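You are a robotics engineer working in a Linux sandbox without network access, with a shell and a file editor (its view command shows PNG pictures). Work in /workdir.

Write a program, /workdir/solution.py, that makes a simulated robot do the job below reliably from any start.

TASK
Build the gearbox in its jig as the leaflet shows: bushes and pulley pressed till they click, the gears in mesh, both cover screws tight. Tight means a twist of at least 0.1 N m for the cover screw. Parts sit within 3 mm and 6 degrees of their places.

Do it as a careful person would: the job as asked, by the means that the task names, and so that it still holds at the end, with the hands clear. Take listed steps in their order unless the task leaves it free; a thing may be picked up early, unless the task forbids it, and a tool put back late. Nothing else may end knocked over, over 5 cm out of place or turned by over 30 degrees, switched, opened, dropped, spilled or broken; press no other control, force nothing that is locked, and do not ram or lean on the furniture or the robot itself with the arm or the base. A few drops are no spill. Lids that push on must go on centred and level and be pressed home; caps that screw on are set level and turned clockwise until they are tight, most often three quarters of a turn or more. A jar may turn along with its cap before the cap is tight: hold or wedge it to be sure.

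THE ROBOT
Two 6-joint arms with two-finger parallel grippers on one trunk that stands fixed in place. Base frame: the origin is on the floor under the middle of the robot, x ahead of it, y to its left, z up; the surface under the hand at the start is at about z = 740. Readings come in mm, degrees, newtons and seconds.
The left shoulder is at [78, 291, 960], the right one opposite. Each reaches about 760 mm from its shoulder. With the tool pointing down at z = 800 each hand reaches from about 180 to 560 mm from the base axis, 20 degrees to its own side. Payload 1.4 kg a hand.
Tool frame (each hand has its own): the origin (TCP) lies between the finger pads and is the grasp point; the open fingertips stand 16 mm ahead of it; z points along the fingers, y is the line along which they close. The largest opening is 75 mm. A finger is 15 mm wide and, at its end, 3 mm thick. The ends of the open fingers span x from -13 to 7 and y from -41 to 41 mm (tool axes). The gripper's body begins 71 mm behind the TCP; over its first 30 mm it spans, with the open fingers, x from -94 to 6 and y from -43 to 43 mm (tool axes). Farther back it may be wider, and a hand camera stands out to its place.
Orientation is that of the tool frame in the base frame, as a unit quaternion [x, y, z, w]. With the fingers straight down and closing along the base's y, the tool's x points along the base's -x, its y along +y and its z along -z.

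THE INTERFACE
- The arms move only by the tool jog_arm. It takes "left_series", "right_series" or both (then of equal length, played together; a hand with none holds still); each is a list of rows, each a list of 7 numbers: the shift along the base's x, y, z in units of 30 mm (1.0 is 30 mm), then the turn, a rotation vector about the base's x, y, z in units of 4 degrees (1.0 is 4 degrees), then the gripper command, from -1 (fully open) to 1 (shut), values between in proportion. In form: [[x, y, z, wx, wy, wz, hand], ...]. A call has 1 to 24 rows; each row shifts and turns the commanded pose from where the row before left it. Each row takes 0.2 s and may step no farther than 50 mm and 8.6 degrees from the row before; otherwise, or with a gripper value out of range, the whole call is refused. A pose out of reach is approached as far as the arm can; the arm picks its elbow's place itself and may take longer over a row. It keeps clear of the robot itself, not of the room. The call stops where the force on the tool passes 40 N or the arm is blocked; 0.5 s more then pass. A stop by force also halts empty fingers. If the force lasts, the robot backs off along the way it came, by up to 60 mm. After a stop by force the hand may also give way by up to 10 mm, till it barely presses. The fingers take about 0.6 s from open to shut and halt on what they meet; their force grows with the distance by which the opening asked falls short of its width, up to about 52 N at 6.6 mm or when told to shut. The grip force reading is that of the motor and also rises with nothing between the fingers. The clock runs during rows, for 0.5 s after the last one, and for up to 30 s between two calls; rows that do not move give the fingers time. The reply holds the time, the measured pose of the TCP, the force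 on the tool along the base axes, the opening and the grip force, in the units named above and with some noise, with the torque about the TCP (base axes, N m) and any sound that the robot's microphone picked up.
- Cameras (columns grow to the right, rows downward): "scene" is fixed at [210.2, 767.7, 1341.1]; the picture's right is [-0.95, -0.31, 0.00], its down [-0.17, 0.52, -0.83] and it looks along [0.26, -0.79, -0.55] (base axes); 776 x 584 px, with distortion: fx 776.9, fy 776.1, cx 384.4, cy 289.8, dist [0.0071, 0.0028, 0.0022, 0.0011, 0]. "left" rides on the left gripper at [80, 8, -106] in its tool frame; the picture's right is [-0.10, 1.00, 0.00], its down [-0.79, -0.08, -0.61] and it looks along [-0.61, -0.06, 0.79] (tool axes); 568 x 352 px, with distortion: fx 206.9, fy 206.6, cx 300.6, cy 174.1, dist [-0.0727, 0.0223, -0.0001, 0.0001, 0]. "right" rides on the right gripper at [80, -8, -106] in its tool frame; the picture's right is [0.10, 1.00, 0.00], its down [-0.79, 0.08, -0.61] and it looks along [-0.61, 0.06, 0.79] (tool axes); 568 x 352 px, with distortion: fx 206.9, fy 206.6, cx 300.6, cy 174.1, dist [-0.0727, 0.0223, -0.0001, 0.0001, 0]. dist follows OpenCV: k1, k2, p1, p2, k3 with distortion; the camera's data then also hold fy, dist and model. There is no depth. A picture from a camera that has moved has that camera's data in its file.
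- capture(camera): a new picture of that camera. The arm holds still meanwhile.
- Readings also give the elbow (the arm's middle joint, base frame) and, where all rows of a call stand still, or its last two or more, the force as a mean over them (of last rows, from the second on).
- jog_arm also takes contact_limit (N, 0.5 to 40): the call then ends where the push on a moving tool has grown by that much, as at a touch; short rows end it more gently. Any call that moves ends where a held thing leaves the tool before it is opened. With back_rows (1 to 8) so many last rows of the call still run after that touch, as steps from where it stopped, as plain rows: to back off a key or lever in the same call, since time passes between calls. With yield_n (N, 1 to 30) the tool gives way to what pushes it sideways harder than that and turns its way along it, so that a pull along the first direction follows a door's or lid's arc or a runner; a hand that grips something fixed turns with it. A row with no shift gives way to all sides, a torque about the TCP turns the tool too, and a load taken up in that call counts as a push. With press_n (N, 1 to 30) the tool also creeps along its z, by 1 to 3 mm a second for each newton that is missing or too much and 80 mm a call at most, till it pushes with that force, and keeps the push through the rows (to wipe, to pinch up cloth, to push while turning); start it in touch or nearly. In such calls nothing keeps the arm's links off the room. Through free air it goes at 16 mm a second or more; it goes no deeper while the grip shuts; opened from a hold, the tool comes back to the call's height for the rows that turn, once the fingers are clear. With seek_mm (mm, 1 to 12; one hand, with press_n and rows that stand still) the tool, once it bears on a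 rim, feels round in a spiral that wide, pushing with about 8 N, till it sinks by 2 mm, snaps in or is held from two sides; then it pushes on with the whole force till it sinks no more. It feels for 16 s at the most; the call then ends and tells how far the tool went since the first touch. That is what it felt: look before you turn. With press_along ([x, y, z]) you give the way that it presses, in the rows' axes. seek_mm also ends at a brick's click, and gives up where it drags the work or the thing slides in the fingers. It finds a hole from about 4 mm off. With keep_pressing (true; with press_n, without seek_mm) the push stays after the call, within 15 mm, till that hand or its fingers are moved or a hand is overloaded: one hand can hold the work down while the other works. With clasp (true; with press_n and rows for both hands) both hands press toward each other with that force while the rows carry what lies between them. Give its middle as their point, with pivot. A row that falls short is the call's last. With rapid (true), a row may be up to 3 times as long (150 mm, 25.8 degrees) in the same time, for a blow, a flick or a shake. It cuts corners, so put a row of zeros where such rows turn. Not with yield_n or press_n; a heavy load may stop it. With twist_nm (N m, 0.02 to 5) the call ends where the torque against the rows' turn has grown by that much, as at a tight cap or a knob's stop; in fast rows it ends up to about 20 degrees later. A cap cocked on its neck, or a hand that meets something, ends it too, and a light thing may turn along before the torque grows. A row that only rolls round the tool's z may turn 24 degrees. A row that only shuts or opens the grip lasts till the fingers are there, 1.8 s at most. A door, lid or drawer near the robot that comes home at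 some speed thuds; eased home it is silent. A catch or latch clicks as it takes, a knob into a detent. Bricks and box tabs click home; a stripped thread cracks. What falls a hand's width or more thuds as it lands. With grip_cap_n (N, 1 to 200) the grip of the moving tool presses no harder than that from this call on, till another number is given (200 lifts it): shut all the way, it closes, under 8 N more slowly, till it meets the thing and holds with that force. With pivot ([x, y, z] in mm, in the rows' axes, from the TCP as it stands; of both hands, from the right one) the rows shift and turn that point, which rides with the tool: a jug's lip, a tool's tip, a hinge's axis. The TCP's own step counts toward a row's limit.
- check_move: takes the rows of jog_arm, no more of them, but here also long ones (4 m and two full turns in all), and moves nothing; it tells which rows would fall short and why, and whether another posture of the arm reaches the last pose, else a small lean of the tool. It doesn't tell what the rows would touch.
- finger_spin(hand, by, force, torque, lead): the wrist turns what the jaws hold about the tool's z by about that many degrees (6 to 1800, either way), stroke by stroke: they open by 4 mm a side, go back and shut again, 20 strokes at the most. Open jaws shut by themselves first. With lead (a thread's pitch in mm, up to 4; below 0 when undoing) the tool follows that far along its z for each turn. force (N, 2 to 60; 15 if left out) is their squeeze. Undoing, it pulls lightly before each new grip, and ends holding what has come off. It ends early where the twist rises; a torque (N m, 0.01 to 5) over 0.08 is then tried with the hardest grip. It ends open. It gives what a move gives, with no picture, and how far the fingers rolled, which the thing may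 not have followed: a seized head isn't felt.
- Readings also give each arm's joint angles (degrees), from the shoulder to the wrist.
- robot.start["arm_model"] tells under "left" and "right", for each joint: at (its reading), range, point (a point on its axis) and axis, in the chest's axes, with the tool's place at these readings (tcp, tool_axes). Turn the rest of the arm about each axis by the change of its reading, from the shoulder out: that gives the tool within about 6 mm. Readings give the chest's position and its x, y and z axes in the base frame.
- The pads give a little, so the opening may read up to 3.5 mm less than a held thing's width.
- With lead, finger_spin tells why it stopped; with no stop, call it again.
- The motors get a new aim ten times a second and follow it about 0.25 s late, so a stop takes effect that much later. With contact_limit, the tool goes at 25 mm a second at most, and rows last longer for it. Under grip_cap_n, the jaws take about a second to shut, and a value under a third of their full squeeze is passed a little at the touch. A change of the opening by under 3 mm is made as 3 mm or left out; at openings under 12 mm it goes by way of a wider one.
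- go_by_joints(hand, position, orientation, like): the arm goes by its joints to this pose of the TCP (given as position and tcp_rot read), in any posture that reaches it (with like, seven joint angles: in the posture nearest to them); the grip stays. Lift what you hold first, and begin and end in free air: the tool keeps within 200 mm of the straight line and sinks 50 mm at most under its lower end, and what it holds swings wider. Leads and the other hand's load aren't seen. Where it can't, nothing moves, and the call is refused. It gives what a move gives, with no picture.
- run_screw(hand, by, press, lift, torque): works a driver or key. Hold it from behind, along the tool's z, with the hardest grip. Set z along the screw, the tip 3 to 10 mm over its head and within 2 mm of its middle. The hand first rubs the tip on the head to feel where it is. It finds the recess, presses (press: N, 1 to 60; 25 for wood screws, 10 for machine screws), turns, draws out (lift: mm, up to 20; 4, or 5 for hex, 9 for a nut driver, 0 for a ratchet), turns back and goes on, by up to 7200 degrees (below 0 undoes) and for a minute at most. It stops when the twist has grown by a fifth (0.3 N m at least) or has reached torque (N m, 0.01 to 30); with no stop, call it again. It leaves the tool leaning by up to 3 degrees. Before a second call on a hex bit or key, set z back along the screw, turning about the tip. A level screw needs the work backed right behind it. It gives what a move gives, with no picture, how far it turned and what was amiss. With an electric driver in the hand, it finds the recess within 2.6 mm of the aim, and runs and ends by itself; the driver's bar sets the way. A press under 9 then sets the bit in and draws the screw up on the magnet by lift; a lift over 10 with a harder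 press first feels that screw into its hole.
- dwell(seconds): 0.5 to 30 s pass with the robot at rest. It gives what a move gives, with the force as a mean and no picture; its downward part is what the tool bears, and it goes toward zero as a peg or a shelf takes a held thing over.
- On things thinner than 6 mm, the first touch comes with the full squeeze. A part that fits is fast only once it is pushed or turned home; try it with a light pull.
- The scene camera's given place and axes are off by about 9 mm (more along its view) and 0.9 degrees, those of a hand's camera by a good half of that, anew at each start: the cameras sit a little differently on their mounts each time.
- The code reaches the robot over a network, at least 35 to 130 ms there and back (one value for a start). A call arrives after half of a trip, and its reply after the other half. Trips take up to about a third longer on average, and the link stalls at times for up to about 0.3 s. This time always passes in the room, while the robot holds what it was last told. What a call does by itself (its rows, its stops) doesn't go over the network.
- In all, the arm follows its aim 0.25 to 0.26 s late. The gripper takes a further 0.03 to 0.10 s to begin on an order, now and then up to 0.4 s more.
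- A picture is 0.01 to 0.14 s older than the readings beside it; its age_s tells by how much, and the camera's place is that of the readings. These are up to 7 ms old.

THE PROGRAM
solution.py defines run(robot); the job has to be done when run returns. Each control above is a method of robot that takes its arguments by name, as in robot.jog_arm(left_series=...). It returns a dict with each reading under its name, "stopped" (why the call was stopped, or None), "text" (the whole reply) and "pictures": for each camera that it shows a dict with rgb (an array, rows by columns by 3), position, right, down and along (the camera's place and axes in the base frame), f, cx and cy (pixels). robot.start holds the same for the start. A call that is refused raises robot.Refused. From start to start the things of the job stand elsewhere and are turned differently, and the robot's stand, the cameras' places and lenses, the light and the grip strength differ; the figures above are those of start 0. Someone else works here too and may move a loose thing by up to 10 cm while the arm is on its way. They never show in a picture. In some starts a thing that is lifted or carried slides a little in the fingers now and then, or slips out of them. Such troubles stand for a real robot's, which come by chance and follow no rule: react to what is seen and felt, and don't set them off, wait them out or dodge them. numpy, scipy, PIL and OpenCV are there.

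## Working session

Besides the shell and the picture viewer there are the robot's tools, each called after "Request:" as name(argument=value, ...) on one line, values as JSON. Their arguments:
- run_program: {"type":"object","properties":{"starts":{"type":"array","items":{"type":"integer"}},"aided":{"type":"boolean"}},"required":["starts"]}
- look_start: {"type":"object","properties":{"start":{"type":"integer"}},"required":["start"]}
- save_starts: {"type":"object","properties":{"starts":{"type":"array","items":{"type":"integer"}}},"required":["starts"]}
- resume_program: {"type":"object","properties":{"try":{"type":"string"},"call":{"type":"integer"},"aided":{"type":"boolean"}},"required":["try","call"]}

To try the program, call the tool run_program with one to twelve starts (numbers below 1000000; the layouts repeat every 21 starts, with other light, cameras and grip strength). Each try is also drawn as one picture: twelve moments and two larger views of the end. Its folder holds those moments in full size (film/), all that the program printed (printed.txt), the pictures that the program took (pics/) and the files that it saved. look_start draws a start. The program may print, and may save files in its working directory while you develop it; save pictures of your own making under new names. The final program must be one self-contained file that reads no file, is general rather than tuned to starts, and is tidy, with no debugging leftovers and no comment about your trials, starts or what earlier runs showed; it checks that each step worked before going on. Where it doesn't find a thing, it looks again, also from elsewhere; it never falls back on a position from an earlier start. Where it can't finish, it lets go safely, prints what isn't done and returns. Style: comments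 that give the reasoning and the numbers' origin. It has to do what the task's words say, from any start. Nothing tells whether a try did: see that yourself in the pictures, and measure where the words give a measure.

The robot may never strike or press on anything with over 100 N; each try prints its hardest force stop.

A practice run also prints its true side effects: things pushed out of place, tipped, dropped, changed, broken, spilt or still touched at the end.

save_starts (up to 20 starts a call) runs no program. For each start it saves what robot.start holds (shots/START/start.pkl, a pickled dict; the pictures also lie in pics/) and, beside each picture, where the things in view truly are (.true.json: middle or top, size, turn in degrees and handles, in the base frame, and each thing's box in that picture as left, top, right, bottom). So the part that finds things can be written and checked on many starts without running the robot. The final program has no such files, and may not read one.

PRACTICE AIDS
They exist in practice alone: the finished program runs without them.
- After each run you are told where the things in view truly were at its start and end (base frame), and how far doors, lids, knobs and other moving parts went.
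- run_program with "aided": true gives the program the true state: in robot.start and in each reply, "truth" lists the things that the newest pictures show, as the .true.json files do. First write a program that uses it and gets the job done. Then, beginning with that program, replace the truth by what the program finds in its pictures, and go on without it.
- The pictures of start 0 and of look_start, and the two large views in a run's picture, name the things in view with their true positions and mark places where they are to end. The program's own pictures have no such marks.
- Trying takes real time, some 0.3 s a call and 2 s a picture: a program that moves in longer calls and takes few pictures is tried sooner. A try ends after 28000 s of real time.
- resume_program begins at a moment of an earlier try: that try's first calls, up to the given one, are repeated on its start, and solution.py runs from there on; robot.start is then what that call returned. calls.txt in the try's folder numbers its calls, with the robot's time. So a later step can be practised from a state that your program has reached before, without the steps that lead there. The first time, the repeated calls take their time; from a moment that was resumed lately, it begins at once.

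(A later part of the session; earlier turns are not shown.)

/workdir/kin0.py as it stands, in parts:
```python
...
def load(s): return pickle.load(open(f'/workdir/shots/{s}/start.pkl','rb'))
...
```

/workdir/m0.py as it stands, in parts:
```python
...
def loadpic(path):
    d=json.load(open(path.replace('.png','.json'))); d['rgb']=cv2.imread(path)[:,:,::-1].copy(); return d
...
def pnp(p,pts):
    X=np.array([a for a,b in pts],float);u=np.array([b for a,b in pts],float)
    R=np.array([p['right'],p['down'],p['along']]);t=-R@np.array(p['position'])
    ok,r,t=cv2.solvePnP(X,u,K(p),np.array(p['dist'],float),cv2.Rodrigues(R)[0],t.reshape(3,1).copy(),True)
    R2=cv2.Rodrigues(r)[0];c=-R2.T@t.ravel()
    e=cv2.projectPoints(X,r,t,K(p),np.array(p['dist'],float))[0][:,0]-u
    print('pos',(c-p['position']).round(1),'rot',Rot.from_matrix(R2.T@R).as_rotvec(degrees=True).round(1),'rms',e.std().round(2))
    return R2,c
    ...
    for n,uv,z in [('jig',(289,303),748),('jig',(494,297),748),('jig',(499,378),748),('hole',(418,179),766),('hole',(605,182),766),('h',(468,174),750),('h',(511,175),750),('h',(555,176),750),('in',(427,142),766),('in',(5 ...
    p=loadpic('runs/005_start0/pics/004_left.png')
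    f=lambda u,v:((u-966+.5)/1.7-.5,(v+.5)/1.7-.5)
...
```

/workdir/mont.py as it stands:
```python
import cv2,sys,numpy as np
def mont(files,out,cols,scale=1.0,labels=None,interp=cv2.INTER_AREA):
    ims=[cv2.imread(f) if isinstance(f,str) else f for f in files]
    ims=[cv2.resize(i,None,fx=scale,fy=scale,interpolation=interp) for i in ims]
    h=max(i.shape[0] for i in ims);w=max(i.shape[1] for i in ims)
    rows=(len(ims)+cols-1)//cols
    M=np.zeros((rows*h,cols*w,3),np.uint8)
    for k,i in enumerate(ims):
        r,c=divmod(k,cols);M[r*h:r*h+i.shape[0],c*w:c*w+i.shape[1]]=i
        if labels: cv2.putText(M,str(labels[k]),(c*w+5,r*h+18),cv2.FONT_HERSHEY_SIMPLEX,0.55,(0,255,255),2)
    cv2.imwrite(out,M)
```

```bash
mkdir -p /workdir/src; cd /workdir/src; cat > a_base.py <<'E'
import itertools

import cv2
import numpy as np
from scipy.spatial import ConvexHull
from scipy.spatial.transform import Rotation

# Lengths are mm, angles degrees, forces N. A pose is a 4 x 4 matrix.
TABLE = 740.0                       # height of the bench top, from the robot's description
UP = np.array([0.0, 0.0, 1.0])
SIDES = ("left", "right")
OTHER = {"left": "right", "right": "left"}


class Failed(Exception):
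    """A step did not work; the message says what was seen or felt."""


# ---------------------------------------------------------------- poses

def pose(at=(0, 0, 0), rot=None):
    T = np.eye(4)
    T[:3, 3] = at
    if rot is not None:
        T[:3, :3] = rot
    return T


def turn(vector):
    """Rotation matrix of a rotation vector in degrees."""
    return cv2.Rodrigues(np.radians(np.asarray(vector, float)))[0]


def turn_of(R):
    """Rotation vector in degrees of a rotation matrix."""
    return Rotation.from_matrix(R[:3, :3]).as_rotvec(degrees=True)


def upright(x, y, z, yaw=0.0):
    return pose((x, y, z), turn((0, 0, yaw)))


def inverse(T):
    return pose(-T[:3, :3].T @ T[:3, 3], T[:3, :3].T)


def apply(T, points):
    return np.asarray(points, float) @ T[:3, :3].T + T[:3, 3]


def shifted(T, by):
    return pose(T[:3, 3] + by, T[:3, :3])


def nudged(T, step):
    """T after a shift step[:3] and a turn step[3:] about its own origin, both in base axes."""
    return pose(T[:3, 3] + step[:3], turn(step[3:]) @ T[:3, :3])


def step_between(A, B):
    """The step with which nudged() takes A to B."""
    return np.r_[B[:3, 3] - A[:3, 3], turn_of(B[:3, :3] @ A[:3, :3].T)]


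def norm(v):
    return np.sqrt(np.sum(np.square(v), axis=-1))


def unit(v):
    return v / np.maximum(norm(v), 1e-9)[..., None]


def heading(v):
    return np.degrees(np.arctan2(v[1], v[0]))


def wrap(angle, period=360.0):
    return (angle + period / 2) % period - period / 2


def lean(T):
    """Angle between a pose's z axis and the vertical."""
    return np.degrees(np.arccos(np.clip(T[2, 2], -1, 1)))


def tool_axes(yaw, pitch):
    """Fingers down and closing level. They point `pitch` degrees outward, away from the
    hand camera, in the compass direction `yaw`."""
    return turn((0, 0, yaw)) @ turn((0, 180 - pitch, 0))
E
cat > c_shapes.py <<'E'
from a_base import *
# ---------------------------------------------------------------- shapes

(GREEN, WHITE, BROWN, BLACK, BRASS, RED, BLUE, CREAM, STEEL, GLASS, UNKNOWN) = range(11)


class Block:
    """A convex solid of one material: the hull of some corners, its edges rounded by `bevel`."""

    def __init__(self, corners, material, bevel=0.0, outlined=True):
        corners = np.asarray(corners, float)
        hull = ConvexHull(corners)
        self.material, self.bevel, self.corners = material, bevel, corners[hull.vertices]
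        self.planes = np.unique(hull.equations.round(4), axis=0)
        self.middle = (corners.min(0) + corners.max(0)) / 2
        self.reach = norm(corners - self.middle).max()
        self.edges = []
        for face, near in enumerate(hull.neighbors if outlined else ()):
            for other in near[near > face]:
                n1, n2 = hull.equations[[face, other], :3]
                if n1 @ n2 < 0.999:
                    a, b = corners[np.intersect1d(hull.simplices[face], hull.simplices[other])]
                    self.edges.append((a, b, n1, n2))

    def outline(self, eye, spacing):
        """Points and tangents along the edges that part the solid from what is behind it."""
        for a, b, n1, n2 in self.edges:
            if (n1 @ (eye - a)) * (n2 @ (eye - a)) >= 0:
                continue
            length = norm(b - a)
            count = max(1, int(length / spacing((a + b) / 2)))
            margin = min(0.3, (1.0 + self.bevel) / length)
            share = margin + (1 - 2 * margin) * (np.arange(count) + 0.5) / count
            points = a + share[:, None] * (b - a)
            along = (b - a) / length
            # The outline of a rounded edge runs round the centre line of the rounding.
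            out = unit(np.cross(along, points - eye))
            out *= np.sign(out @ (n1 + n2))[:, None]
            points = points + self.bevel * (out - (n1 + n2) / (1 + n1 @ n2))
            yield points, np.tile(along, (count, 1))


class Round(Block):
    """A cylinder or cone about the z axis through `at`."""

    def __init__(self, z0, z1, r0, material, r1=None, at=(0, 0), bevel=0.0):
        self.ends = ((z0, r0), (z1, r0 if r1 is None else r1))
        self.at = np.array([*at, 0.0])
        rim = circle(np.arange(16) * np.pi / 8)
        super().__init__(np.vstack([self.at + r * 1.01 * rim + z * UP for z, r in self.ends]),
                         material, bevel, outlined=False)

    def outline(self, eye, spacing):
        (z0, r0), (z1, r1) = self.ends
        eye, b = eye - self.at, self.bevel
        slope = (r1 - r0) / (z1 - z0)
        # The side faces the eye between two tangent lines, `half` either way of its bearing.
        bearing = np.arctan2(eye[1], eye[0])
        half = np.arccos(np.clip((r0 + slope * (eye[2] - z0)) / max(norm(eye[:2]), 1e-6), -1, 1))
        step = spacing(self.middle)
        if 0 < half < np.pi:
            count = max(2, int((z1 - z0) / step))
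            z = z0 + b + (z1 - z0 - 2 * b) * (np.arange(count) + 0.5) / count
            for radial in circle(bearing + np.array([-half, half])):
                points = (r0 + slope * (z - z0))[:, None] * radial + z[:, None] * UP
                yield points + self.at, np.tile(unit(UP + slope * radial), (count, 1))
        for z, r, outward in ((z0, r0, -1), (z1, r1, 1)):
            count = max(12, int(2 * np.pi * r / step))
            angles = np.arange(count) * 2 * np.pi / count
            side_seen = np.abs(wrap(angles - bearing, 2 * np.pi)) < half
            angles = angles[side_seen != (outward * (eye[2] - z) > 0)]
            radial, along = circle(angles), circle(angles + np.pi / 2)
            points = (r - b) * radial + (z - outward * b) * UP
            out = unit(np.cross(along, points - eye))
            out *= np.sign(np.sum(out * (radial + outward * UP), axis=1))[:, None]
            yield points + b * out + self.at, along


def circle(angles):
    return np.stack([np.cos(angles), np.sin(angles), np.zeros_like(angles)], axis=-1)


def box(xs, ys, zs, material, bevel=0.0):
    return Block(list(itertools.product(xs, ys, zs)), material, bevel)


class Thing:
    """Solids that move together. `bores` lists round holes as (x, y, z of the mouth, radius)."""

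    def __init__(self, name, solids, T=None, bores=()):
        self.name, self.solids, self.T, self.bores = name, solids, T, bores
        corners = np.vstack([s.corners for s in solids])
        self.low, self.high = corners.min(0), corners.max(0)
        self.middle = (self.low + self.high) / 2
        self.reach = norm(corners - self.middle).max()

    @property
    def at(self):
        return self.T[:3, 3]


def near_ray(origin, rays, middle, reach):
    """Which unit rays pass through a ball."""
    gap = middle - origin
    along = rays @ gap
    return (gap @ gap - along ** 2 < reach ** 2) & (along > -reach)


def cast(origin, rays, things):
    """For unit rays from one point: the distance, material and number of the first thing hit."""
    depth = np.full(len(rays), 1e6)
    material = np.full(len(rays), UNKNOWN)
    owner = np.full(len(rays), -1)
    for number, thing in enumerate(things):
        close = np.flatnonzero(near_ray(origin, rays, apply(thing.T, thing.middle), thing.reach))
        if not len(close):
            continue
        eye, local = apply(inverse(thing.T), origin), rays[close] @ thing.T[:3, :3]
        for solid in thing.solids:
            some = np.flatnonzero(near_ray(eye, local, solid.middle, solid.reach))
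            if not len(some):
                continue
            rate = local[some] @ solid.planes[:, :3].T
            rate[np.abs(rate) < 1e-9] = 1e-9
            crossing = -(solid.planes[:, :3] @ eye + solid.planes[:, 3]) / rate
            enter = np.where(rate < 0, crossing, -1e9).max(1)
            leave = np.where(rate > 0, crossing, 1e9).min(1)
            hit = (enter < leave) & (enter > 0) & (enter < depth[close[some]])
            index = close[some[hit]]
            depth[index], material[index], owner[index] = enter[hit], solid.material, number
    return depth, material, owner
E
cat > e_vision.py <<'E'
from c_shapes import *
from d_colours import *
# ---------------------------------------------------------------- pictures and model fitting

class View:
    """One picture with the pose T of its camera (x right, y down, z along the view)."""

    def __init__(self, picture, side=None):
        self.side, self.rgb = side, picture["rgb"]
        self.height, self.width = self.rgb.shape[:2]
        self.focal = np.array([picture["f"], picture.get("fy", picture["f"])])
        self.centre = np.array([picture["cx"], picture["cy"]])
        self.dist = np.array(picture.get("dist", np.zeros(5)), float)
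        axes = np.array([picture["right"], picture["down"], picture["along"]]).T
        self.given = pose(picture["position"], Rotation.from_matrix(axes).as_matrix())
        self.T = self.given.copy()
        self.colour, self.likely = classify(self.rgb)

    @property
    def eye(self):
        return self.T[:3, 3]

    def project(self, points):
        """Pixels of base-frame points; those behind or far beside the lens land far outside."""
        local = (np.atleast_2d(points) - self.eye) @ self.T[:3, :3]
        depth = np.maximum(local[:, 2], 0.4 * norm(local[:, :2]) + 1e-6)
        x, y = local[:, 0] / depth, local[:, 1] / depth
        k1, k2, p1, p2, k3 = self.dist
        rr = x * x + y * y
        gain = 1 + rr * (k1 + rr * (k2 + rr * k3))
        bent = np.stack([x * gain + 2 * p1 * x * y + p2 * (rr + 2 * x * x),
                         y * gain + 2 * p2 * x * y + p1 * (rr + 2 * y * y)], axis=1)
        return bent * self.focal + self.centre

    def rays(self, pixels):
        flat = (np.atleast_2d(pixels) - self.centre) / self.focal
        flat = cv2.undistortPointsIter(flat[:, None], np.eye(3), self.dist, None, None,
                                       (cv2.TERM_CRITERIA_COUNT, 12, 0))[:, 0]
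        return unit(np.c_[flat, np.ones(len(flat))]) @ self.T[:3, :3].T

    def on_level(self, pixels, z):
        """Where the pixels' rays meet the level plane at height z."""
        rays = self.rays(pixels)
        return self.eye + rays * ((z - self.eye[2]) / np.minimum(rays[:, 2], -1e-3))[:, None]

    def shows(self, pixels, margin=0):
        return ((pixels >= margin) & (pixels <= np.array([self.width, self.height]) - 1 - margin)).all(-1)

    def slopes(self, points):
        """Pixels per mm that each point moves along the base axes: n x 2 x 3."""
        here = self.project(points)
        return np.stack([(self.project(points + 0.01 * axis) - here) / 0.01 for axis in np.eye(3)], axis=2)


def sample(image, pixels):
    pixels = pixels.astype(np.float32)
    return cv2.remap(image, pixels[..., 0], pixels[..., 1], cv2.INTER_CUBIC, borderMode=cv2.BORDER_REPLICATE)


class Edges:
    """The outline points of some things that a view should show, given all the things there are."""

    def __init__(self, view, things, scene, spacing=2.5):
        self.view = view
        points, tangents, owners = [np.zeros((0, 3))], [np.zeros((0, 3))], [np.zeros(0, int)]
        for thing in things:
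            eye = apply(inverse(thing.T), view.eye)
            for solid in thing.solids:
                for p, t in solid.outline(eye, lambda at: spacing * norm(at - eye) / view.focal[0]):
                    points.append(apply(thing.T, p))
                    tangents.append(t @ thing.T[:3, :3].T)
                    owners.append(np.full(len(p), scene.index(thing)))
        points, tangents, owners = np.vstack(points), np.vstack(tangents), np.concatenate(owners)
        pixels = view.project(points)
        keep = view.shows(pixels, 4)
        self.points, self.pixels, self.owners = points[keep], pixels[keep], owners[keep]
        along = unit(view.project(self.points + 0.1 * tangents[keep]) - self.pixels)
        self.normals = along[:, ::-1] * [1, -1]
        self.sides = np.zeros((len(self.points), 2), int)
        if not len(self.points):
            return
        # Probe 1.5 pixels to either side: an edge counts where two materials meet, one of them
        # this thing's, and nothing else stands in front.
        probes = self.pixels + np.array([-1.5, 1.5])[:, None, None] * self.normals
        depth, material, owner = (a.reshape(2, -1) for a in cast(view.eye, view.rays(probes.reshape(-1, 2)), scene))
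        distance = norm(self.points - view.eye)
        mine = owner == self.owners
        slack = 3 + 0.04 * distance
        hidden = ((depth < distance - np.where(mine, 2.5 * slack, slack)).any(0))
        self.sides = material.T
        self.keep(mine.any(0) & ~hidden & (material[0] != material[1]))

    def keep(self, which):
        for name in ("points", "pixels", "normals", "sides", "owners"):
            setattr(self, name, getattr(self, name)[which])

    def __len__(self):
        return len(self.points)

    def agreement(self, pixels):
        """How well (0 to 1) the two materials flank each edge, were it at these pixels (... x n x 2)."""
        view, product = self.view, 1.0
        for column, sign in enumerate((-1, 1)):
            u, v = np.moveaxis(np.rint(pixels + sign * 1.8 * self.normals).astype(int), -1, 0)
            u, v = u.clip(0, view.width - 1), v.clip(0, view.height - 1)
            own = view.likely[v, u, self.sides[:, column]]
            rival = view.likely[v, u, self.sides[:, 1 - column]]
            product = product * np.where(self.sides[:, column] == UNKNOWN, 1 - rival, own * (1 - 0.7 * rival))
        return np.sqrt(product)

    def measure(self, reach):
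        """Search `reach` pixels across each edge. Gives the pixels found and their weights."""
        steps = np.arange(-reach - 2, reach + 2.01, 0.5)
        line = self.pixels + steps[:, None, None] * self.normals
        colour = sample(self.view.colour, line)
        change = norm(colour[2:] - colour[:-2])
        contrast = norm(colour[4:] - colour[:-4])[2:-2]
        fits = self.agreement(line[4:-4])
        score = fits * change[3:-3] / (change[3:-3] + 0.15) * np.exp(-0.3 * (steps[4:-4, None] / reach) ** 2)
        n, best = np.arange(len(self)), score.argmax(0)
        # The edge lies where the colour changes fastest from the one side's to the other's.
        direction = unit(colour[best + 7, n] - colour[best + 1, n])
        near = best + 4 + np.arange(-3, 4)[:, None]
        rate = np.sum((colour[near + 1, n] - colour[near - 1, n]) * direction, axis=2)
        top = rate[1:-1].argmax(0) + 1
        before, peak, after = rate[top - 1, n], rate[top, n], rate[top + 1, n]
        fine = np.clip(0.5 * (before - after) / np.minimum(before - 2 * peak + after, -1e-6), -1, 1)
        offset = steps[best + 4] + 0.5 * (top - 3 + fine)
        weight = fits[best, n] * np.clip(contrast[best, n] / 0.25, 0, 1)
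        return self.pixels + offset[:, None] * self.normals, np.where(weight > 0.15, weight, 0.0)


EDGE_NOISE = 0.5        # pixels; neighbouring edge points err together, so more than one point's scatter


def edge_rows(edges, found, points, about):
    """Misses in pixels of edge points now at `points`, and their change with a nudge about `about`."""
    miss = np.sum((found - edges.view.project(points)) * edges.normals, axis=1)
    slope = np.einsum("ni,nij->nj", edges.normals, edges.view.slopes(points))
    return miss, np.c_[slope, np.radians(np.cross(points - about, slope))]


def robust(miss, weight, reach):
    return weight / (1 + (miss / (0.25 + 0.17 * reach)) ** 2) ** 2 / EDGE_NOISE ** 2


def searches(start):
    """Search widths in pixels, narrowing from `start`."""
    return [r for r in (20, 12, 7, 4) if r < 1.4 * start] + [2.5, 1.5]


def fit_view(view, landmarks, scene, spread, start=4):
    """Move a view's camera till the landmarks' outlines match; spread is the covariance of the
    pose that it has now. Gives the new covariance and the number of edge points that match."""
    prior, stiffness = view.T.copy(), np.linalg.inv(spread)
    normal, matched = stiffness, 0
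    for reach in searches(start):
        edges = Edges(view, landmarks, scene(), 2.5 if reach < 4 else 4)
        if len(edges) < 6:
            break
        found, weight = edges.measure(reach)
        for _ in range(4):
            miss, rows = edge_rows(edges, found, edges.points, view.eye)
            w = robust(miss, weight, reach)
            normal = (rows.T * w) @ rows + stiffness
            view.T = nudged(view.T, np.linalg.solve(normal, -(rows.T * w) @ miss + stiffness @ step_between(view.T, prior)))
        matched = int(np.sum((np.abs(miss) < 1) & (weight > 0)))
    return np.linalg.inv(normal), matched
E
cat > d_colours.py <<'E'
from c_shapes import *
# bootstrap colours
PROTO={GREEN:[(60,110,78),(40,70,50)],WHITE:[(190,188,178),(120,122,115)],BROWN:[(115,65,40),(65,38,22)],BLACK:[(55,55,58),(25,27,27)],BRASS:[(190,160,70),(70,70,20),(45,50,18)],
RED:[(150,25,25),(80,18,18)],BLUE:[(50,95,160),(25,50,90)],CREAM:[(215,205,165),(110,100,70)],STEEL:[(130,140,125),(70,90,72),(220,220,215)],GLASS:[(90,120,120)]}
def feats(rgb,table):
    c=np.log((rgb+8.)/(np.array(table)+8.))
    return np.stack([c[...,0]-c[...,1],c[...,2]-c[...,1],c.mean(-1)],-1)
def table_colour(rgb):
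    p=rgb[::4,::4].reshape(-1,3).astype(np.float32)
    g=np.log((p[:,1]+8)/(p[:,0]+8))+0.5*np.log((p[:,1]+8)/(p[:,2]+8))
    return np.median(p[g>=np.percentile(g,85)],0)
def classify(rgb):
    f=feats(rgb.astype(np.float32),table_colour(rgb)).astype(np.float32)
    L=np.zeros(rgb.shape[:2]+(11,),np.float32)
    for k,ps in PROTO.items():
        for p in ps:
            m=feats(np.array(p,float),(56,108,76))
            s=np.array([0.12,0.12,0.35])*(1.6 if k in(RED,BLUE,BRASS) else 1)
            L[...,k]=np.maximum(L[...,k],1/(1+(((f-m)/s)**2).sum(-1)/4)**3)
    L/=L.max(-1,keepdims=True)+1e-6
    colour=np.sqrt(rgb.astype(np.float32)/table_colour(rgb).mean())
    colour=colour+1.0*(colour-colour.mean(-1,keepdims=True))
    return colour.astype(np.float32),L
E
cd ..; cat > m1.py <<'E'
import sys; sys.path.insert(0,'/workdir/src')
from e_vision import *
from m0 import loadpic
from mont import mont
import glob,pickle
D0=dict(jx=540,jy=40,pw=48,pl=96,ph=8,pb=1,bx=40.5,by=88,br=3.6,bh=2,si=30,so=42,s0=44,s1=66,sh=8,ei=72.5,eo=84.5,ew=18,ch=2.5,
 cw=29.5,cl=72,cb=1,
 rx0=-20,rx1=160,rw=15,rh=16,
 hw=15,hh=32,
 bf=7.4,bs=6,bz=6,sp=7,g0=8,gr=23.2,gs=9.8,pr=16,pz=8,phb=7,bhub=8,bg=8,ste=8)
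def stop(xi,xo,y0,y1,D,swap):
    s=np.sign(xi);z0=D['ph'];z1=z0+D['sh'];c=D['ch']
    pts=[(x,y,z) for y in(y0,y1) for x,z in[(xi,z0),(xo,z0),(xo,z1),(xi+s*c,z1),(xi,z1-c)]]
    return Block([(y,x,z) if swap else (x,y,z) for x,y,z in pts],BROWN)
def world(D):
    W={}
    rx,ry=380,-160
    W['bench']=Thing('bench',[box((rx-72,rx+700),(ry-640,ry+510),(700,740),GREEN)],pose())
    S=[box((-D['pw'],D['pw']),(-D['pl'],D['pl']),(-3,D['ph']),WHITE,D['pb'])]
    S=[box((-D['pw'],D['pw']),(-D['pl'],D['pl']),(0,D['ph']),WHITE,D['pb'])]
    for a in(-1,1):
        S.append(stop(a*D['ei'],a*D['eo'],-D['ew'],D['ew'],D,True))
        for b in(-1,1):
            S.append(Round(D['ph'],D['ph']+D['bh'],D['br'],BLACK,at=(a*D['bx'],b*D['by'])))
            S.append(stop(a*D['si'],a*D['so'],b*D['s0'],b*D['s1'],D,False))
    W['jig']=Thing('jig',S,upright(D['jx'],D['jy'],740))
    W['rack']=Thing('rack',[box((D['rx0'],D['rx1']),(-D['rw'],D['rw']),(0,D['rh']),BROWN)],upright(rx,ry,740))
    W['holder']=Thing('holder',[box((-D['hw'],D['hw']),(-D['hw'],D['hw']),(0,D['hh']),BROWN)],upright(600,-110,740))
    def add(n,S,x,y,z=740,yaw=0): W[n]=Thing(n,S,upright(x+D.get(n+'x',0),y+D.get(n+'y',0),z,yaw+D.get(n+'a',0)))
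    add('case',[box((-D['cl'],D['cl']),(-D['cw'],D['cw']),(0,26),BLACK,D['cb'])],391,157,yaw=-94)
    add('cover',[box((-D['cl'],D['cl']),(-D['cw'],D['cw']),(0,23),GLASS,D['cb'])],556,287,yaw=40)
    for i,(x,y) in enumerate([(338,-68),(347,279),(534,-105)]): add(f'bush{i}',[Round(0,D['bz'],D['bs'],BRASS),Round(D['bz'],14,D['bf'],BRASS,bevel=0.3)],x,y)
    add('spacer',[Round(0,9,D['sp'],RED,bevel=0.3)],403,-34)
    add('cream',[Round(0,D['g0'],D['gr'],CREAM),Round(D['g0'],26,D['gs'],CREAM)],415,25)
    add('blue',[Round(0,D['bg'],D['gr'],BLUE),Round(D['bg'],17,D['bhub'],BLUE)],612,-216)
    add('pinion',[Round(0,D['pz'],D['gs'],BRASS),Round(D['pz'],26,D['phb'],BRASS)],394,-211)
    add('pulley',[Round(0,2.5,D['pr'],RED),Round(2.5,11.5,12,RED),Round(11.5,14,D['pr'],RED)],584,177)
    W['stepped']=Thing('stepped',[Round(0,60-D['ste'],4,STEEL),Round(60-D['ste'],60,3,STEEL)],upright(380,-160,744))
    W['short']=Thing('short',[Round(0,46,4,STEEL)],upright(415,-160,744))
    W['black']=Thing('black',[Round(0,66,4,BLACK)],upright(450,-160,744))
    return W
def hand(view,opening):
    side=view.side
    M=mount(side)
    S=[box((-94,8),(-45,45),(-105,-69),UNKNOWN)]
    for s in(-1,1):
        o=opening/2
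        S.append(Block([(x,s*(o+y),z) for x,y,z in[(-5,-1,18),(7,-1,18),(-5,4,18),(7,4,18),(10,-1,-72),(10,30,-72),(10,30,-55),(-45,-1,-72),(-45,30,-72)]],UNKNOWN))
    return Thing('hand',S,view.T@inverse(M))
def mount(side):
    s=1 if side=='left' else -1
    al=unit(np.array([-80,-8*s,104.]));
    al=unit(np.array([-0.609,-0.061*s,0.791]));r=unit(np.array([-0.0995*s,0.995,0]));r=unit(r-al*(r@al))
    return pose((80,8*s,-106),np.array([r,np.cross(al,r),al]).T)
def overlay(view,things,scene,s=2,reach=None,crop=None):
    im=cv2.resize(view.rgb[:,:,::-1],None,fx=s,fy=s,interpolation=cv2.INTER_CUBIC)
    E=Edges(view,things,scene)
    if not len(E): return im
    f,w=E.measure(1.5); m=np.abs(np.sum((f-E.pixels)*E.normals,1))
    for p,ww,mm in zip(E.pixels,w,m):
        cv2.circle(im,tuple(np.rint(((p+.5)*s-.5)*16).astype(int)),int(16*0.9),(0,255,255) if ww>0 and mm<0.7 else (255,0,255),-1,cv2.LINE_AA,4)
    return im
def coarse(view,things,scene,rng=6):
    E=Edges(view,things,scene(),5)
    if len(E)<10: return
    best=(-1,None);T0=view.T.copy()
    for stp,c in((1.0,None),(0.35,1)):
        c=np.zeros(3) if c is None else best[1]
        g=np.arange(-rng,rng+.01,stp) if stp==1 else np.arange(-3,4)*stp
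        for w in itertools.product(g,g,g):
            view.T=nudged(T0,np.r_[0,0,0,c+w]); sc=E.agreement(view.project(E.points)).sum()
            if sc>best[0]: best=(sc,c+w)
    view.T=nudged(T0,np.r_[0,0,0,best[1]])
if __name__=='__main__':
    W=world(D0);views=[]
    fs=[f for r in('005','006') for f in sorted(glob.glob(f'runs/{r}_start0/pics/*.png')) if 'scene' not in f and not(r=='006' and (f.split('/')[-1][:3] in('000','085','088','091','094') or int(f.split('/')[-1][:3])>96))]
    ims=[];P={}
    for f in fs:
        side='left' if 'left' in f else 'right'
        v=View(loadpic(f),side); op=0 if ('012_l' in f or '089_l' in f) else 75
        L=[t for n,t in W.items() if n!='bench']
        scene=lambda:list(W.values())+[hand(v,op)]
        coarse(v,L,scene)
        C,n=fit_view(v,L,scene,np.diag([8,8,8,4,4,4.])**2,start=12)
        print(f[5:],n,step_between(v.given,v.T).round(1))
        P[f]=(v.T,op); ims.append(overlay(v,L,scene(),1))
    pickle.dump(P,open('poses0.pkl','wb'))
    mont(ims[:16],'v/a.png',4,0.85);mont(ims[16:],'v/b.png',4,0.85)
E
time python3 m1.py
```

```text
005_start0/pics/000_left.png 384 [10.3 -0.4  0.9 -0.   3.4  2.4]
005_start0/pics/000_right.png 392 [-7.9 -0.6  2.9  1.8 -0.7  0.2]
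005_start0/pics/002_left.png 505 [ 8.9 -2.6  1.  -0.1  3.2  2.5]
005_start0/pics/004_left.png 487 [ 8.5 -1.7  0.8  1.3  3.8  2.4]
005_start0/pics/007_left.png 468 [ 3.6  2.1 -3.9 -0.1  4.3  1.4]
005_start0/pics/010_left.png 463 [ 3.6  1.4 -1.3  0.4  5.2  1.5]
005_start0/pics/012_left.png 438 [ 2.1  2.4 -3.6 -0.2  4.4  1.7]
005_start0/pics/015_left.png 215 [-2.7 -5.3  7.   0.3  1.9  2.4]
005_start0/pics/017_left.png 310 [ 1.5 -1.3  2.3 -0.2  3.3  3.2]
005_start0/pics/019_left.png 410 [ 6.8  0.7  1.7 -0.2  4.5  2. ]
005_start0/pics/022_left.png 499 [5.7 2.6 0.2 1.4 4.  2.1]
005_start0/pics/024_left.png 385 [ 2.4 -1.9 -5.3 -1.2  2.5  1.3]
005_start0/pics/028_right.png 304 [-3.4 -4.2  2.4  1.4  0.2 -0. ]
005_start0/pics/030_right.png 447 [-3.3 -2.9  3.1  1.6 -0.1  0.3]
005_start0/pics/032_right.png 387 [-6.6 -5.6 -0.3  1.1 -0.9  1.2]
006_start0/pics/004_left.png 167 [ 5.6 -5.  -3.  -2.4  3.5  0.7]
006_start0/pics/009_left.png 203 [ 5.3 -1.2  2.7 -1.5  4.   1.3]
006_start0/pics/014_left.png 403 [-3.6  5.6 -4.3  0.3  5.3  1.9]
006_start0/pics/019_left.png 461 [ 6.  -1.3  2.1  0.3  4.5  1.9]
006_start0/pics/023_left.png 467 [ 7.2  1.5 -0.4 -0.5  4.8  0.8]
006_start0/pics/028_left.png 333 [-4.8  0.1 -3.2  1.2  5.   1. ]
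006_start0/pics/033_left.png 413 [-1.9 -4.6 -0.6 -1.   4.3  1.6]
006_start0/pics/037_left.png 358 [ 1.1 -5.1 -2.5 -1.2  4.9  0.4]
006_start0/pics/042_left.png 294 [ 1.5  6.5 -8.4  1.2  4.4  0.5]
006_start0/pics/047_left.png 403 [ 1.2  4.8 -5.8  0.1  4.6  1.2]
006_start0/pics/052_left.png 319 [-4.8  8.7 -7.2  1.5  5.1  0.8]
006_start0/pics/060_right.png 337 [-4.5 -2.5  1.1 -0.4  0.2 -0.5]
006_start0/pics/064_right.png 286 [-6.7 -3.   4.1  0.9 -0.4  1.2]
006_start0/pics/069_right.png 397 [-3.4 -6.8  4.6  0.5 -0.5  1.2]
006_start0/pics/074_right.png 175 [-12.3  -9.3  -4.1   0.7  -0.7   1.2]
006_start0/pics/079_right.png 150 [-12.6  -2.1  -1.3  -2.2   1.9  -0.5]
006_start0/pics/089_left.png 506 [ 7.8  4.3 -0.4  1.5  4.   1.5]
006_start0/pics/096_left.png 508 [16.7  7.7 -5.3  1.2  2.8  1.9]
real	0m23.477s
user	0m23.141s
sys	0m0.228s
```

View /workdir/v/a.png

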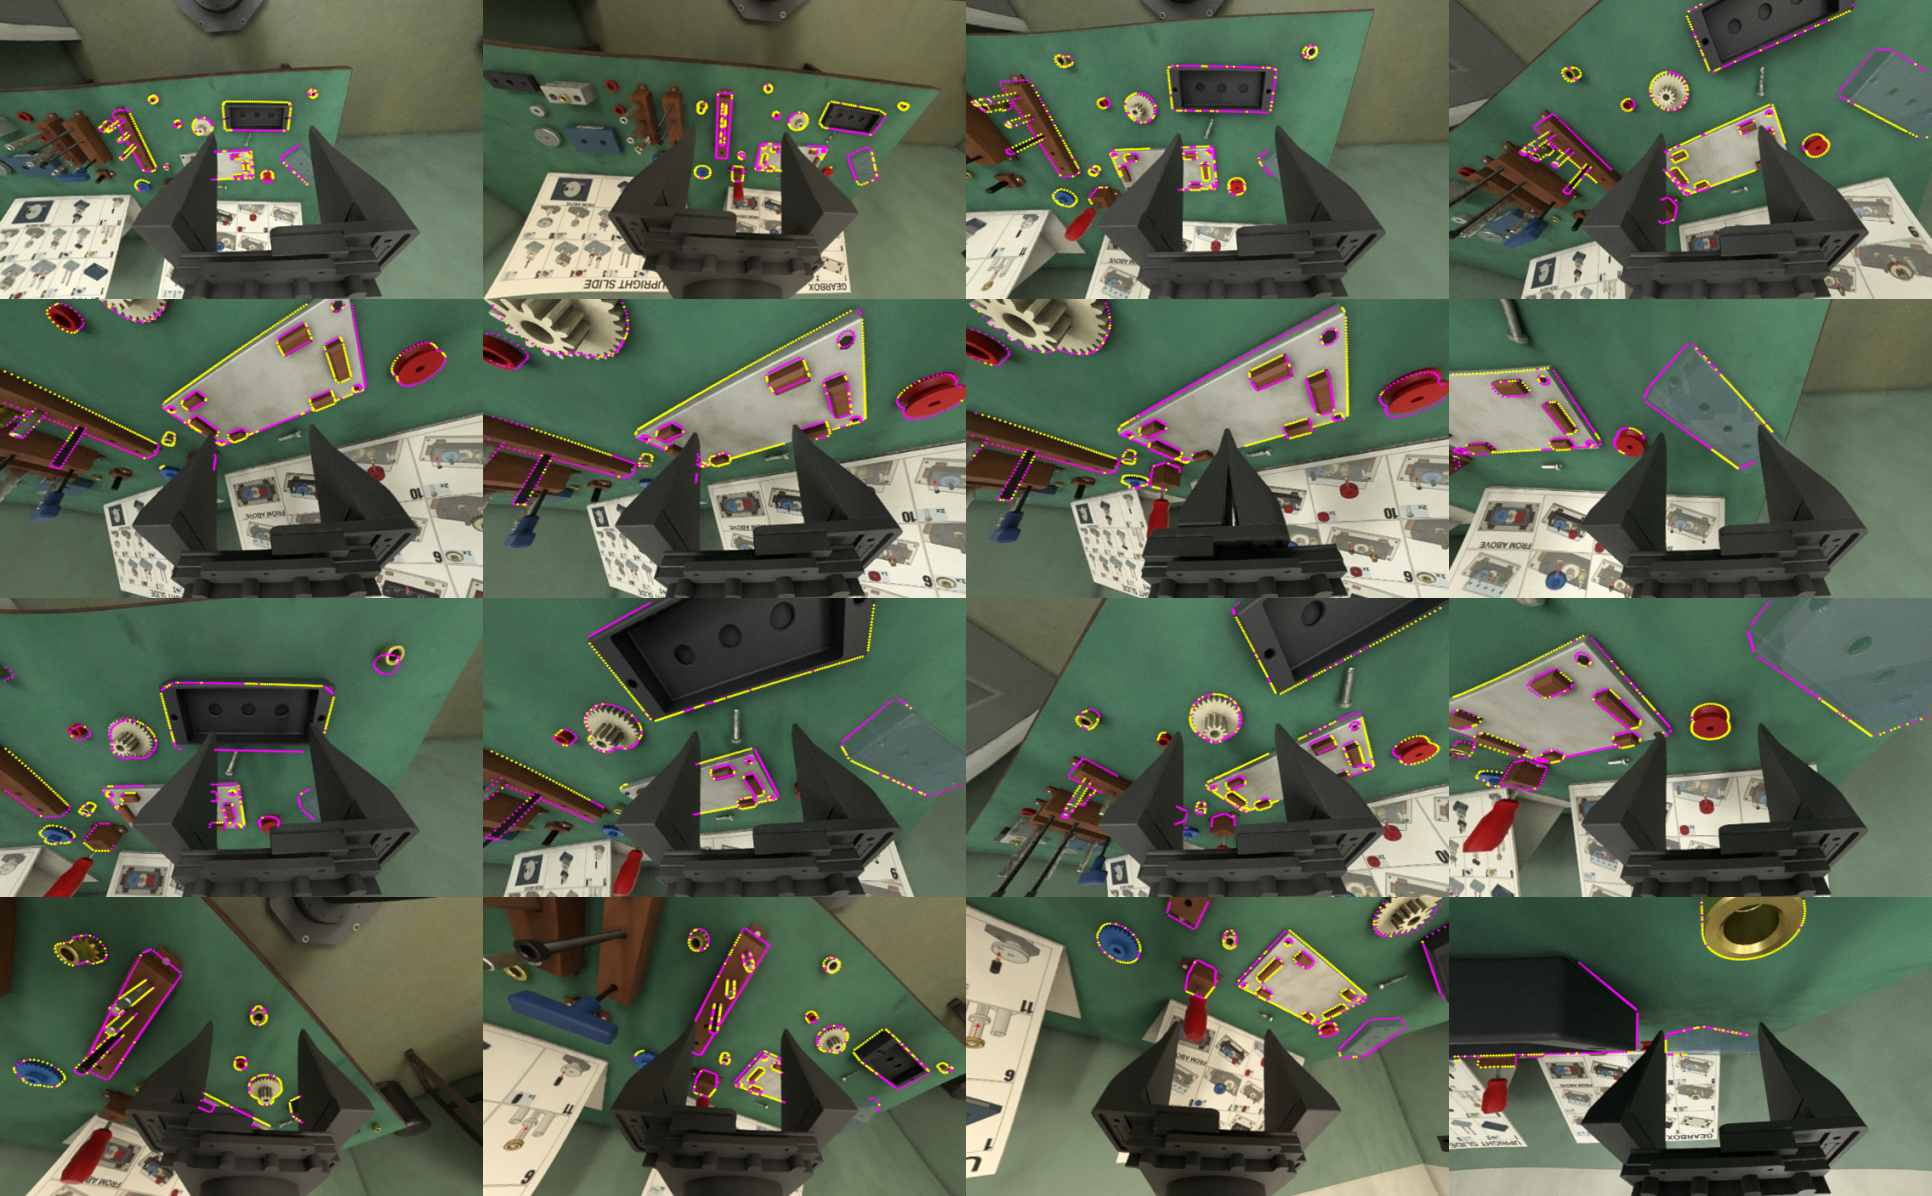

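```bash
cd /workdir; cat > ba.py <<'E'
import sys; sys.path.insert(0,'/workdir/src')
from e_vision import *
from scipy.spatial import cKDTree
def raw(view,things,spacing=2.5):
    P=[]
    for thing in things:
        eye=apply(inverse(thing.T),view.eye)
        for solid in thing.solids:
            for p,t in solid.outline(eye,lambda at: spacing*norm(at-eye)/view.focal[0]): P.append(apply(thing.T,p))
    return np.vstack(P) if P else np.zeros((0,3))
def same(a,b): return np.allclose(a.T,b.T,atol=1e-9) and all(x.corners.shape==y.corners.shape and np.allclose(x.corners,y.corners,atol=1e-9) and x.bevel==y.bevel for x,y in zip(a.solids,b.solids))
def adjust(views,world,D,free,extra,reaches,skip=('bench',),vprior=(10,10,10,5,5,5),fixed=False,verbose=True):
    """free: name->(prior mean, sigma)"""
    names=list(free);k=len(names);eps=0.01
    for reach in reaches:
        W=world(D);L=[t for n,t in W.items() if n not in skip]
        pert=[]
        for n in names:
            W2=world({**D,n:D.get(n,0)+eps}); pert.append([m for m in W if m not in skip and not same(W[m],W2[m])]); pert[-1]=(pert[-1],W2)
        N=k+6*len(views);rowsl=[]
        for i,v in enumerate(views):
            scene=list(W.values())+extra(v)
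            E=Edges(v,L,scene)
            if len(E)<5: continue
            f,w=E.measure(reach); miss,rows=edge_rows(E,f,E.points,v.eye)
            J=np.zeros((len(E),k))
            for j,(ch,W2) in enumerate(pert):
                for m in ch:
                    sel=np.flatnonzero(E.owners==scene.index(W[m]))
                    if not len(sel): continue
                    P=raw(v,[W2[m]]); d,ix=cKDTree(P).query(E.points[sel]); ok=d<5*eps
                    J[sel,j]=np.where(ok,np.einsum('ni,ni->n',rows[sel,:3],P[ix]-E.points[sel])/eps,0)
            rowsl.append((i,miss,w,np.c_[J,-rows],E))
        x=np.zeros(N)
        pr=np.r_[[free[n][0]-D.get(n,0) for n in names],np.concatenate([step_between(v.T,v.given) for v in views])]
        st=np.r_[[free[n][1]**-2. for n in names],np.tile(np.array(vprior,float)**-2,len(views))]
        for it in range(8):
            H=np.diag(st);g=st*pr;ms=[]
            for i,miss,w,J,E in rowsl:
                ix=np.r_[np.arange(k),k+6*i+np.arange(6)]
                r=miss-J@x[ix]; ww=robust(r,w,reach); ms.append(np.abs(r[w>0]))
                H[np.ix_(ix,ix)]+=(J.T*ww)@J; g[ix]+=(J.T*ww)@miss
            x=np.linalg.solve(H,g)
        for j,n in enumerate(names): D[n]=D.get(n,0)+x[j]
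        for i,v in enumerate(views): v.T=nudged(v.T,x[k+6*i:k+6*i+6])
        if verbose: print('reach',reach,'median miss',np.median(np.concatenate(ms)).round(3),len(np.concatenate(ms)),flush=True)
    sd=np.sqrt(np.diag(np.linalg.inv(H)))
    if verbose: print(', '.join(f'{n}={D[n]:.2f}({sd[j]:.2f})' for j,n in enumerate(names)))
    return rowsl
E
cat > m2.py <<'E'
from m1 import *
from ba import adjust
P=pickle.load(open('poses0.pkl','rb'));views=[]
for f,(T,op) in P.items():
    if '096' in f or '074' in f or '079' in f: continue
    v=View(loadpic(f),'left' if 'left' in f else 'right');v.T=T;v.op=op;v.f=f;views.append(v)
D=dict(D0)
free={n:(D[n],3.) for n in D}
for n in('pb','cb'): free[n]=(1,0.5)
for t in['case','cover','bush0','bush1','bush2','spacer','cream','blue','pinion','pulley']:
    free[t+'x']=(0,.3);free[t+'y']=(0,.3)
free['casea']=(0,.3);free['covera']=(0,.3)
adjust(views,world,D,free,lambda v:[hand(v,v.op)],[7,7,4,4,2.5,2.5,1.5,1.5])
pickle.dump((D,{v.f:(v.T,v.op) for v in views}),open('poses1.pkl','wb'))
W=world(D);L=[t for n,t in W.items() if n!='bench']
ims=[overlay(v,L,list(W.values())+[hand(v,v.op)],1.7) for v in views if any(k in v.f for k in('007_l','022_l','028_r','014_l'))][:4]
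mont(ims,'v/a.png',2)
E
time python3 m2.py
```

```text
reach 7 median miss 0.273 18531
reach 7 median miss 0.261 17606
reach 4 median miss 0.234 17691
reach 4 median miss 0.239 18100
reach 2.5 median miss 0.219 17605
reach 2.5 median miss 0.218 17447
reach 1.5 median miss 0.2 17427
reach 1.5 median miss 0.2 17465
jx=539.86(0.06), jy=40.28(0.06), pw=48.22(0.06), pl=95.20(0.05), ph=9.97(0.03), pb=1.80(0.11), bx=40.05(0.04), by=87.15(0.05), br=2.92(0.03), bh=1.61(0.07), si=30.13(0.05), so=41.90(0.04), s0=44.22(0.05), s1=65.96(0.05), sh=6.93(0.05), ei=72.68(0.05), eo=84.43(0.05), ew=17.91(0.04), ch=0.40(0.08), cw=26.72(0.06), cl=71.72(0.10), cb=1.98(0.18), rx0=-14.71(0.12), rx1=154.60(0.12), rw=16.84(0.04), rh=17.37(0.07), hw=16.66(0.04), hh=31.09(0.12), bf=7.19(0.03), bs=5.73(0.05), bz=5.53(0.11), sp=6.65(0.02), g0=7.91(0.07), gr=23.65(0.03), gs=10.22(0.04), pr=15.84(0.02), pz=6.79(0.33), phb=6.69(0.08), bhub=8.29(0.17), bg=7.03(0.10), ste=12.72(0.43), casex=0.03(0.09), casey=0.06(0.11), coverx=0.91(0.16), covery=-1.00(0.16), bush0x=0.34(0.07), bush0y=-0.35(0.10), bush1x=0.16(0.15), bush1y=0.70(0.19), bush2x=0.18(0.07), bush2y=0.42(0.07), spacerx=-0.24(0.06), spacery=-0.24(0.08), creamx=0.16(0.06), creamy=-0.06(0.08), bluex=-0.09(0.12), bluey=0.05(0.09), pinionx=0.33(0.11), piniony=-0.18(0.10), pulleyx=-0.45(0.09), pulleyy=0.94(0.10), casea=0.42(0.05), covera=0.04(0.05)
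real	0m43.741s
user	0m44.169s
sys	0m1.054s
```

View /workdir/v/a.png

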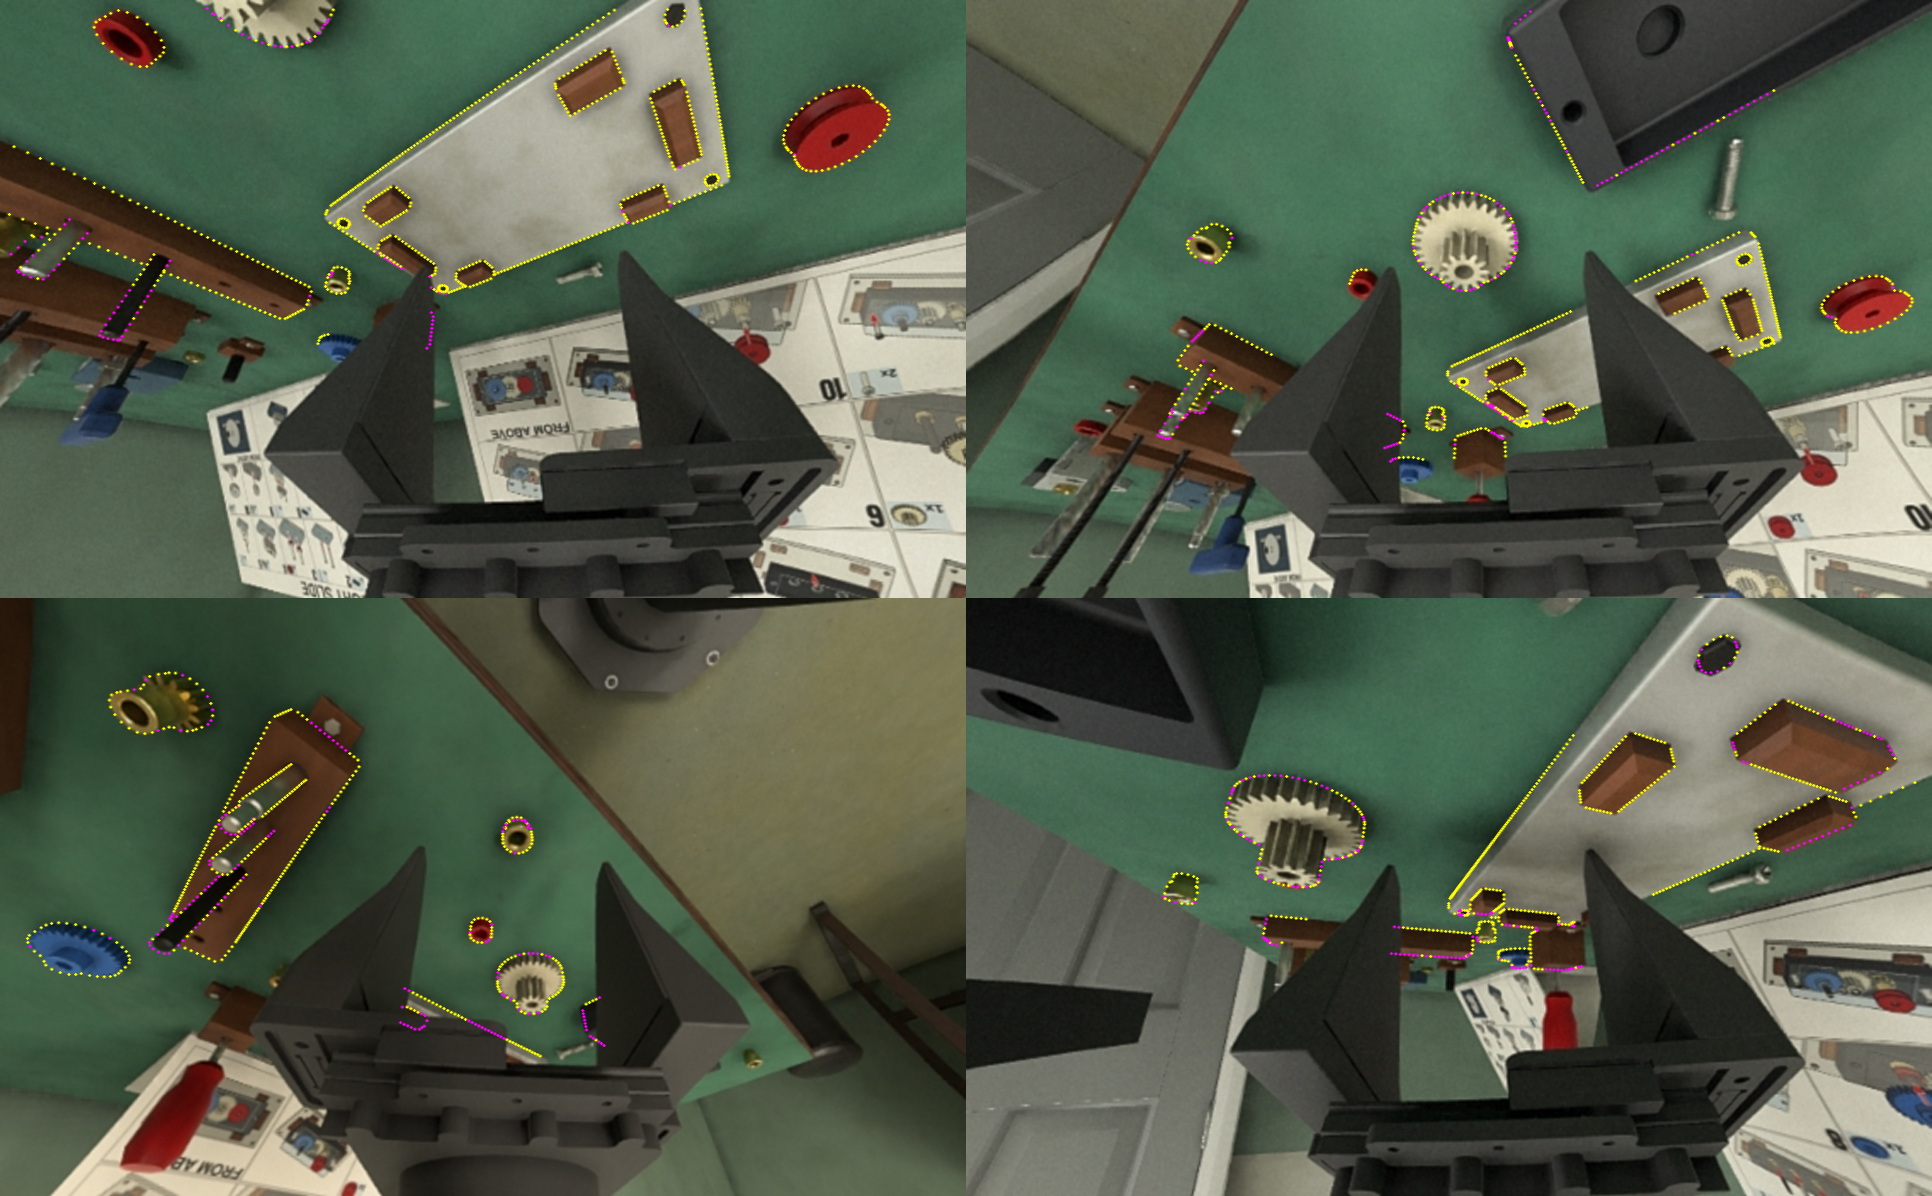

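```bash
cd /workdir; cat > m3.py <<'E'
from m1 import *
D,P=pickle.load(open('poses1.pkl','rb'))
def V(f):
    v=View(loadpic(f),'left' if 'left' in f else 'right');v.T=P[f][0];return v
def ortho(v,z,x0=280,x1=900,y0=-760,y1=420,s=1.3):
    ys=np.arange(y1,y0,-1/s);xs=np.arange(x1,x0,-1/s)
    X,Y=np.meshgrid(xs,ys,indexing='ij');uv=v.project(np.c_[X.ravel(),Y.ravel(),np.full(X.size,z)]).reshape(X.shape+(2,)).astype(np.float32)
    im=cv2.remap(v.rgb[:,:,::-1],uv[...,0],uv[...,1],cv2.INTER_CUBIC).copy()
    for x in range(300,x1,100):
        for y in range(-700,y1,100):
            p=(int((y1-y)*s),int((x1-x)*s));cv2.drawMarker(im,p,(0,255,255),cv2.MARKER_CROSS,8)
            if x==300 or y==-700 or y==400: cv2.putText(im,f'{x},{y}',(p[0]+3,p[1]-3),0,0.4,(0,255,255))
    return im
a=ortho(V('runs/005_start0/pics/000_right.png'),740)
cv2.imwrite('v/a.png',a)
# leaflet corners by triangulation
def tri(obs):
    A=np.zeros((3,3));b=np.zeros(3)
    for v,uv in obs:
        r=v.rays(np.array(uv,float))[0];M=np.eye(3)-np.outer(r,r);A+=M;b+=M@v.eye
    return np.linalg.solve(A,b).round(0)
v=V('runs/005_start0/pics/007_left.png');print('foot R',v.on_level(np.array([[450/1.7,(947-598)/1.7]]),740))
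v=V('runs/005_start0/pics/004_left.png');print('foot L',v.on_level(np.array([[(1845-966)/1.7,355/1.7]]),740))
v4=V('runs/006_start0/pics/004_left.png');v64=V('runs/006_start0/pics/064_right.png');v69=V('runs/006_start0/pics/069_right.png')
print('top L',tri([(v4,(367/1.15,328/1.15)),(v64,(556/1.15,356/1.15)),(v69,((945-653)/1.15,267/1.15))]))
print('top R',tri([(v4,(162/1.15,330/1.15)),(v69,((744-653)/1.15,296/1.15))]))
# mean silhouettes of the open fingers over the saved starts
for side in SIDES:
    st=np.array([cv2.imread(f'shots/{s}/pics/000_{side}.png') for s in range(40)])
    mont([st[i][120:352,120:510] for i in range(0,6)],f'v/f_{side}.png',3)
mont(['v/f_left.png','v/f_right.png'],'v/b.png',1,1.3)
E
python3 m3.py
```

```text
foot R [[ 683.84655375 -133.87791579  740.        ]]
foot L [[729.50358284 294.69096691 740.        ]]
top L [ 876.  283. 1010.]
top R [ 803. -150.  994.]
```

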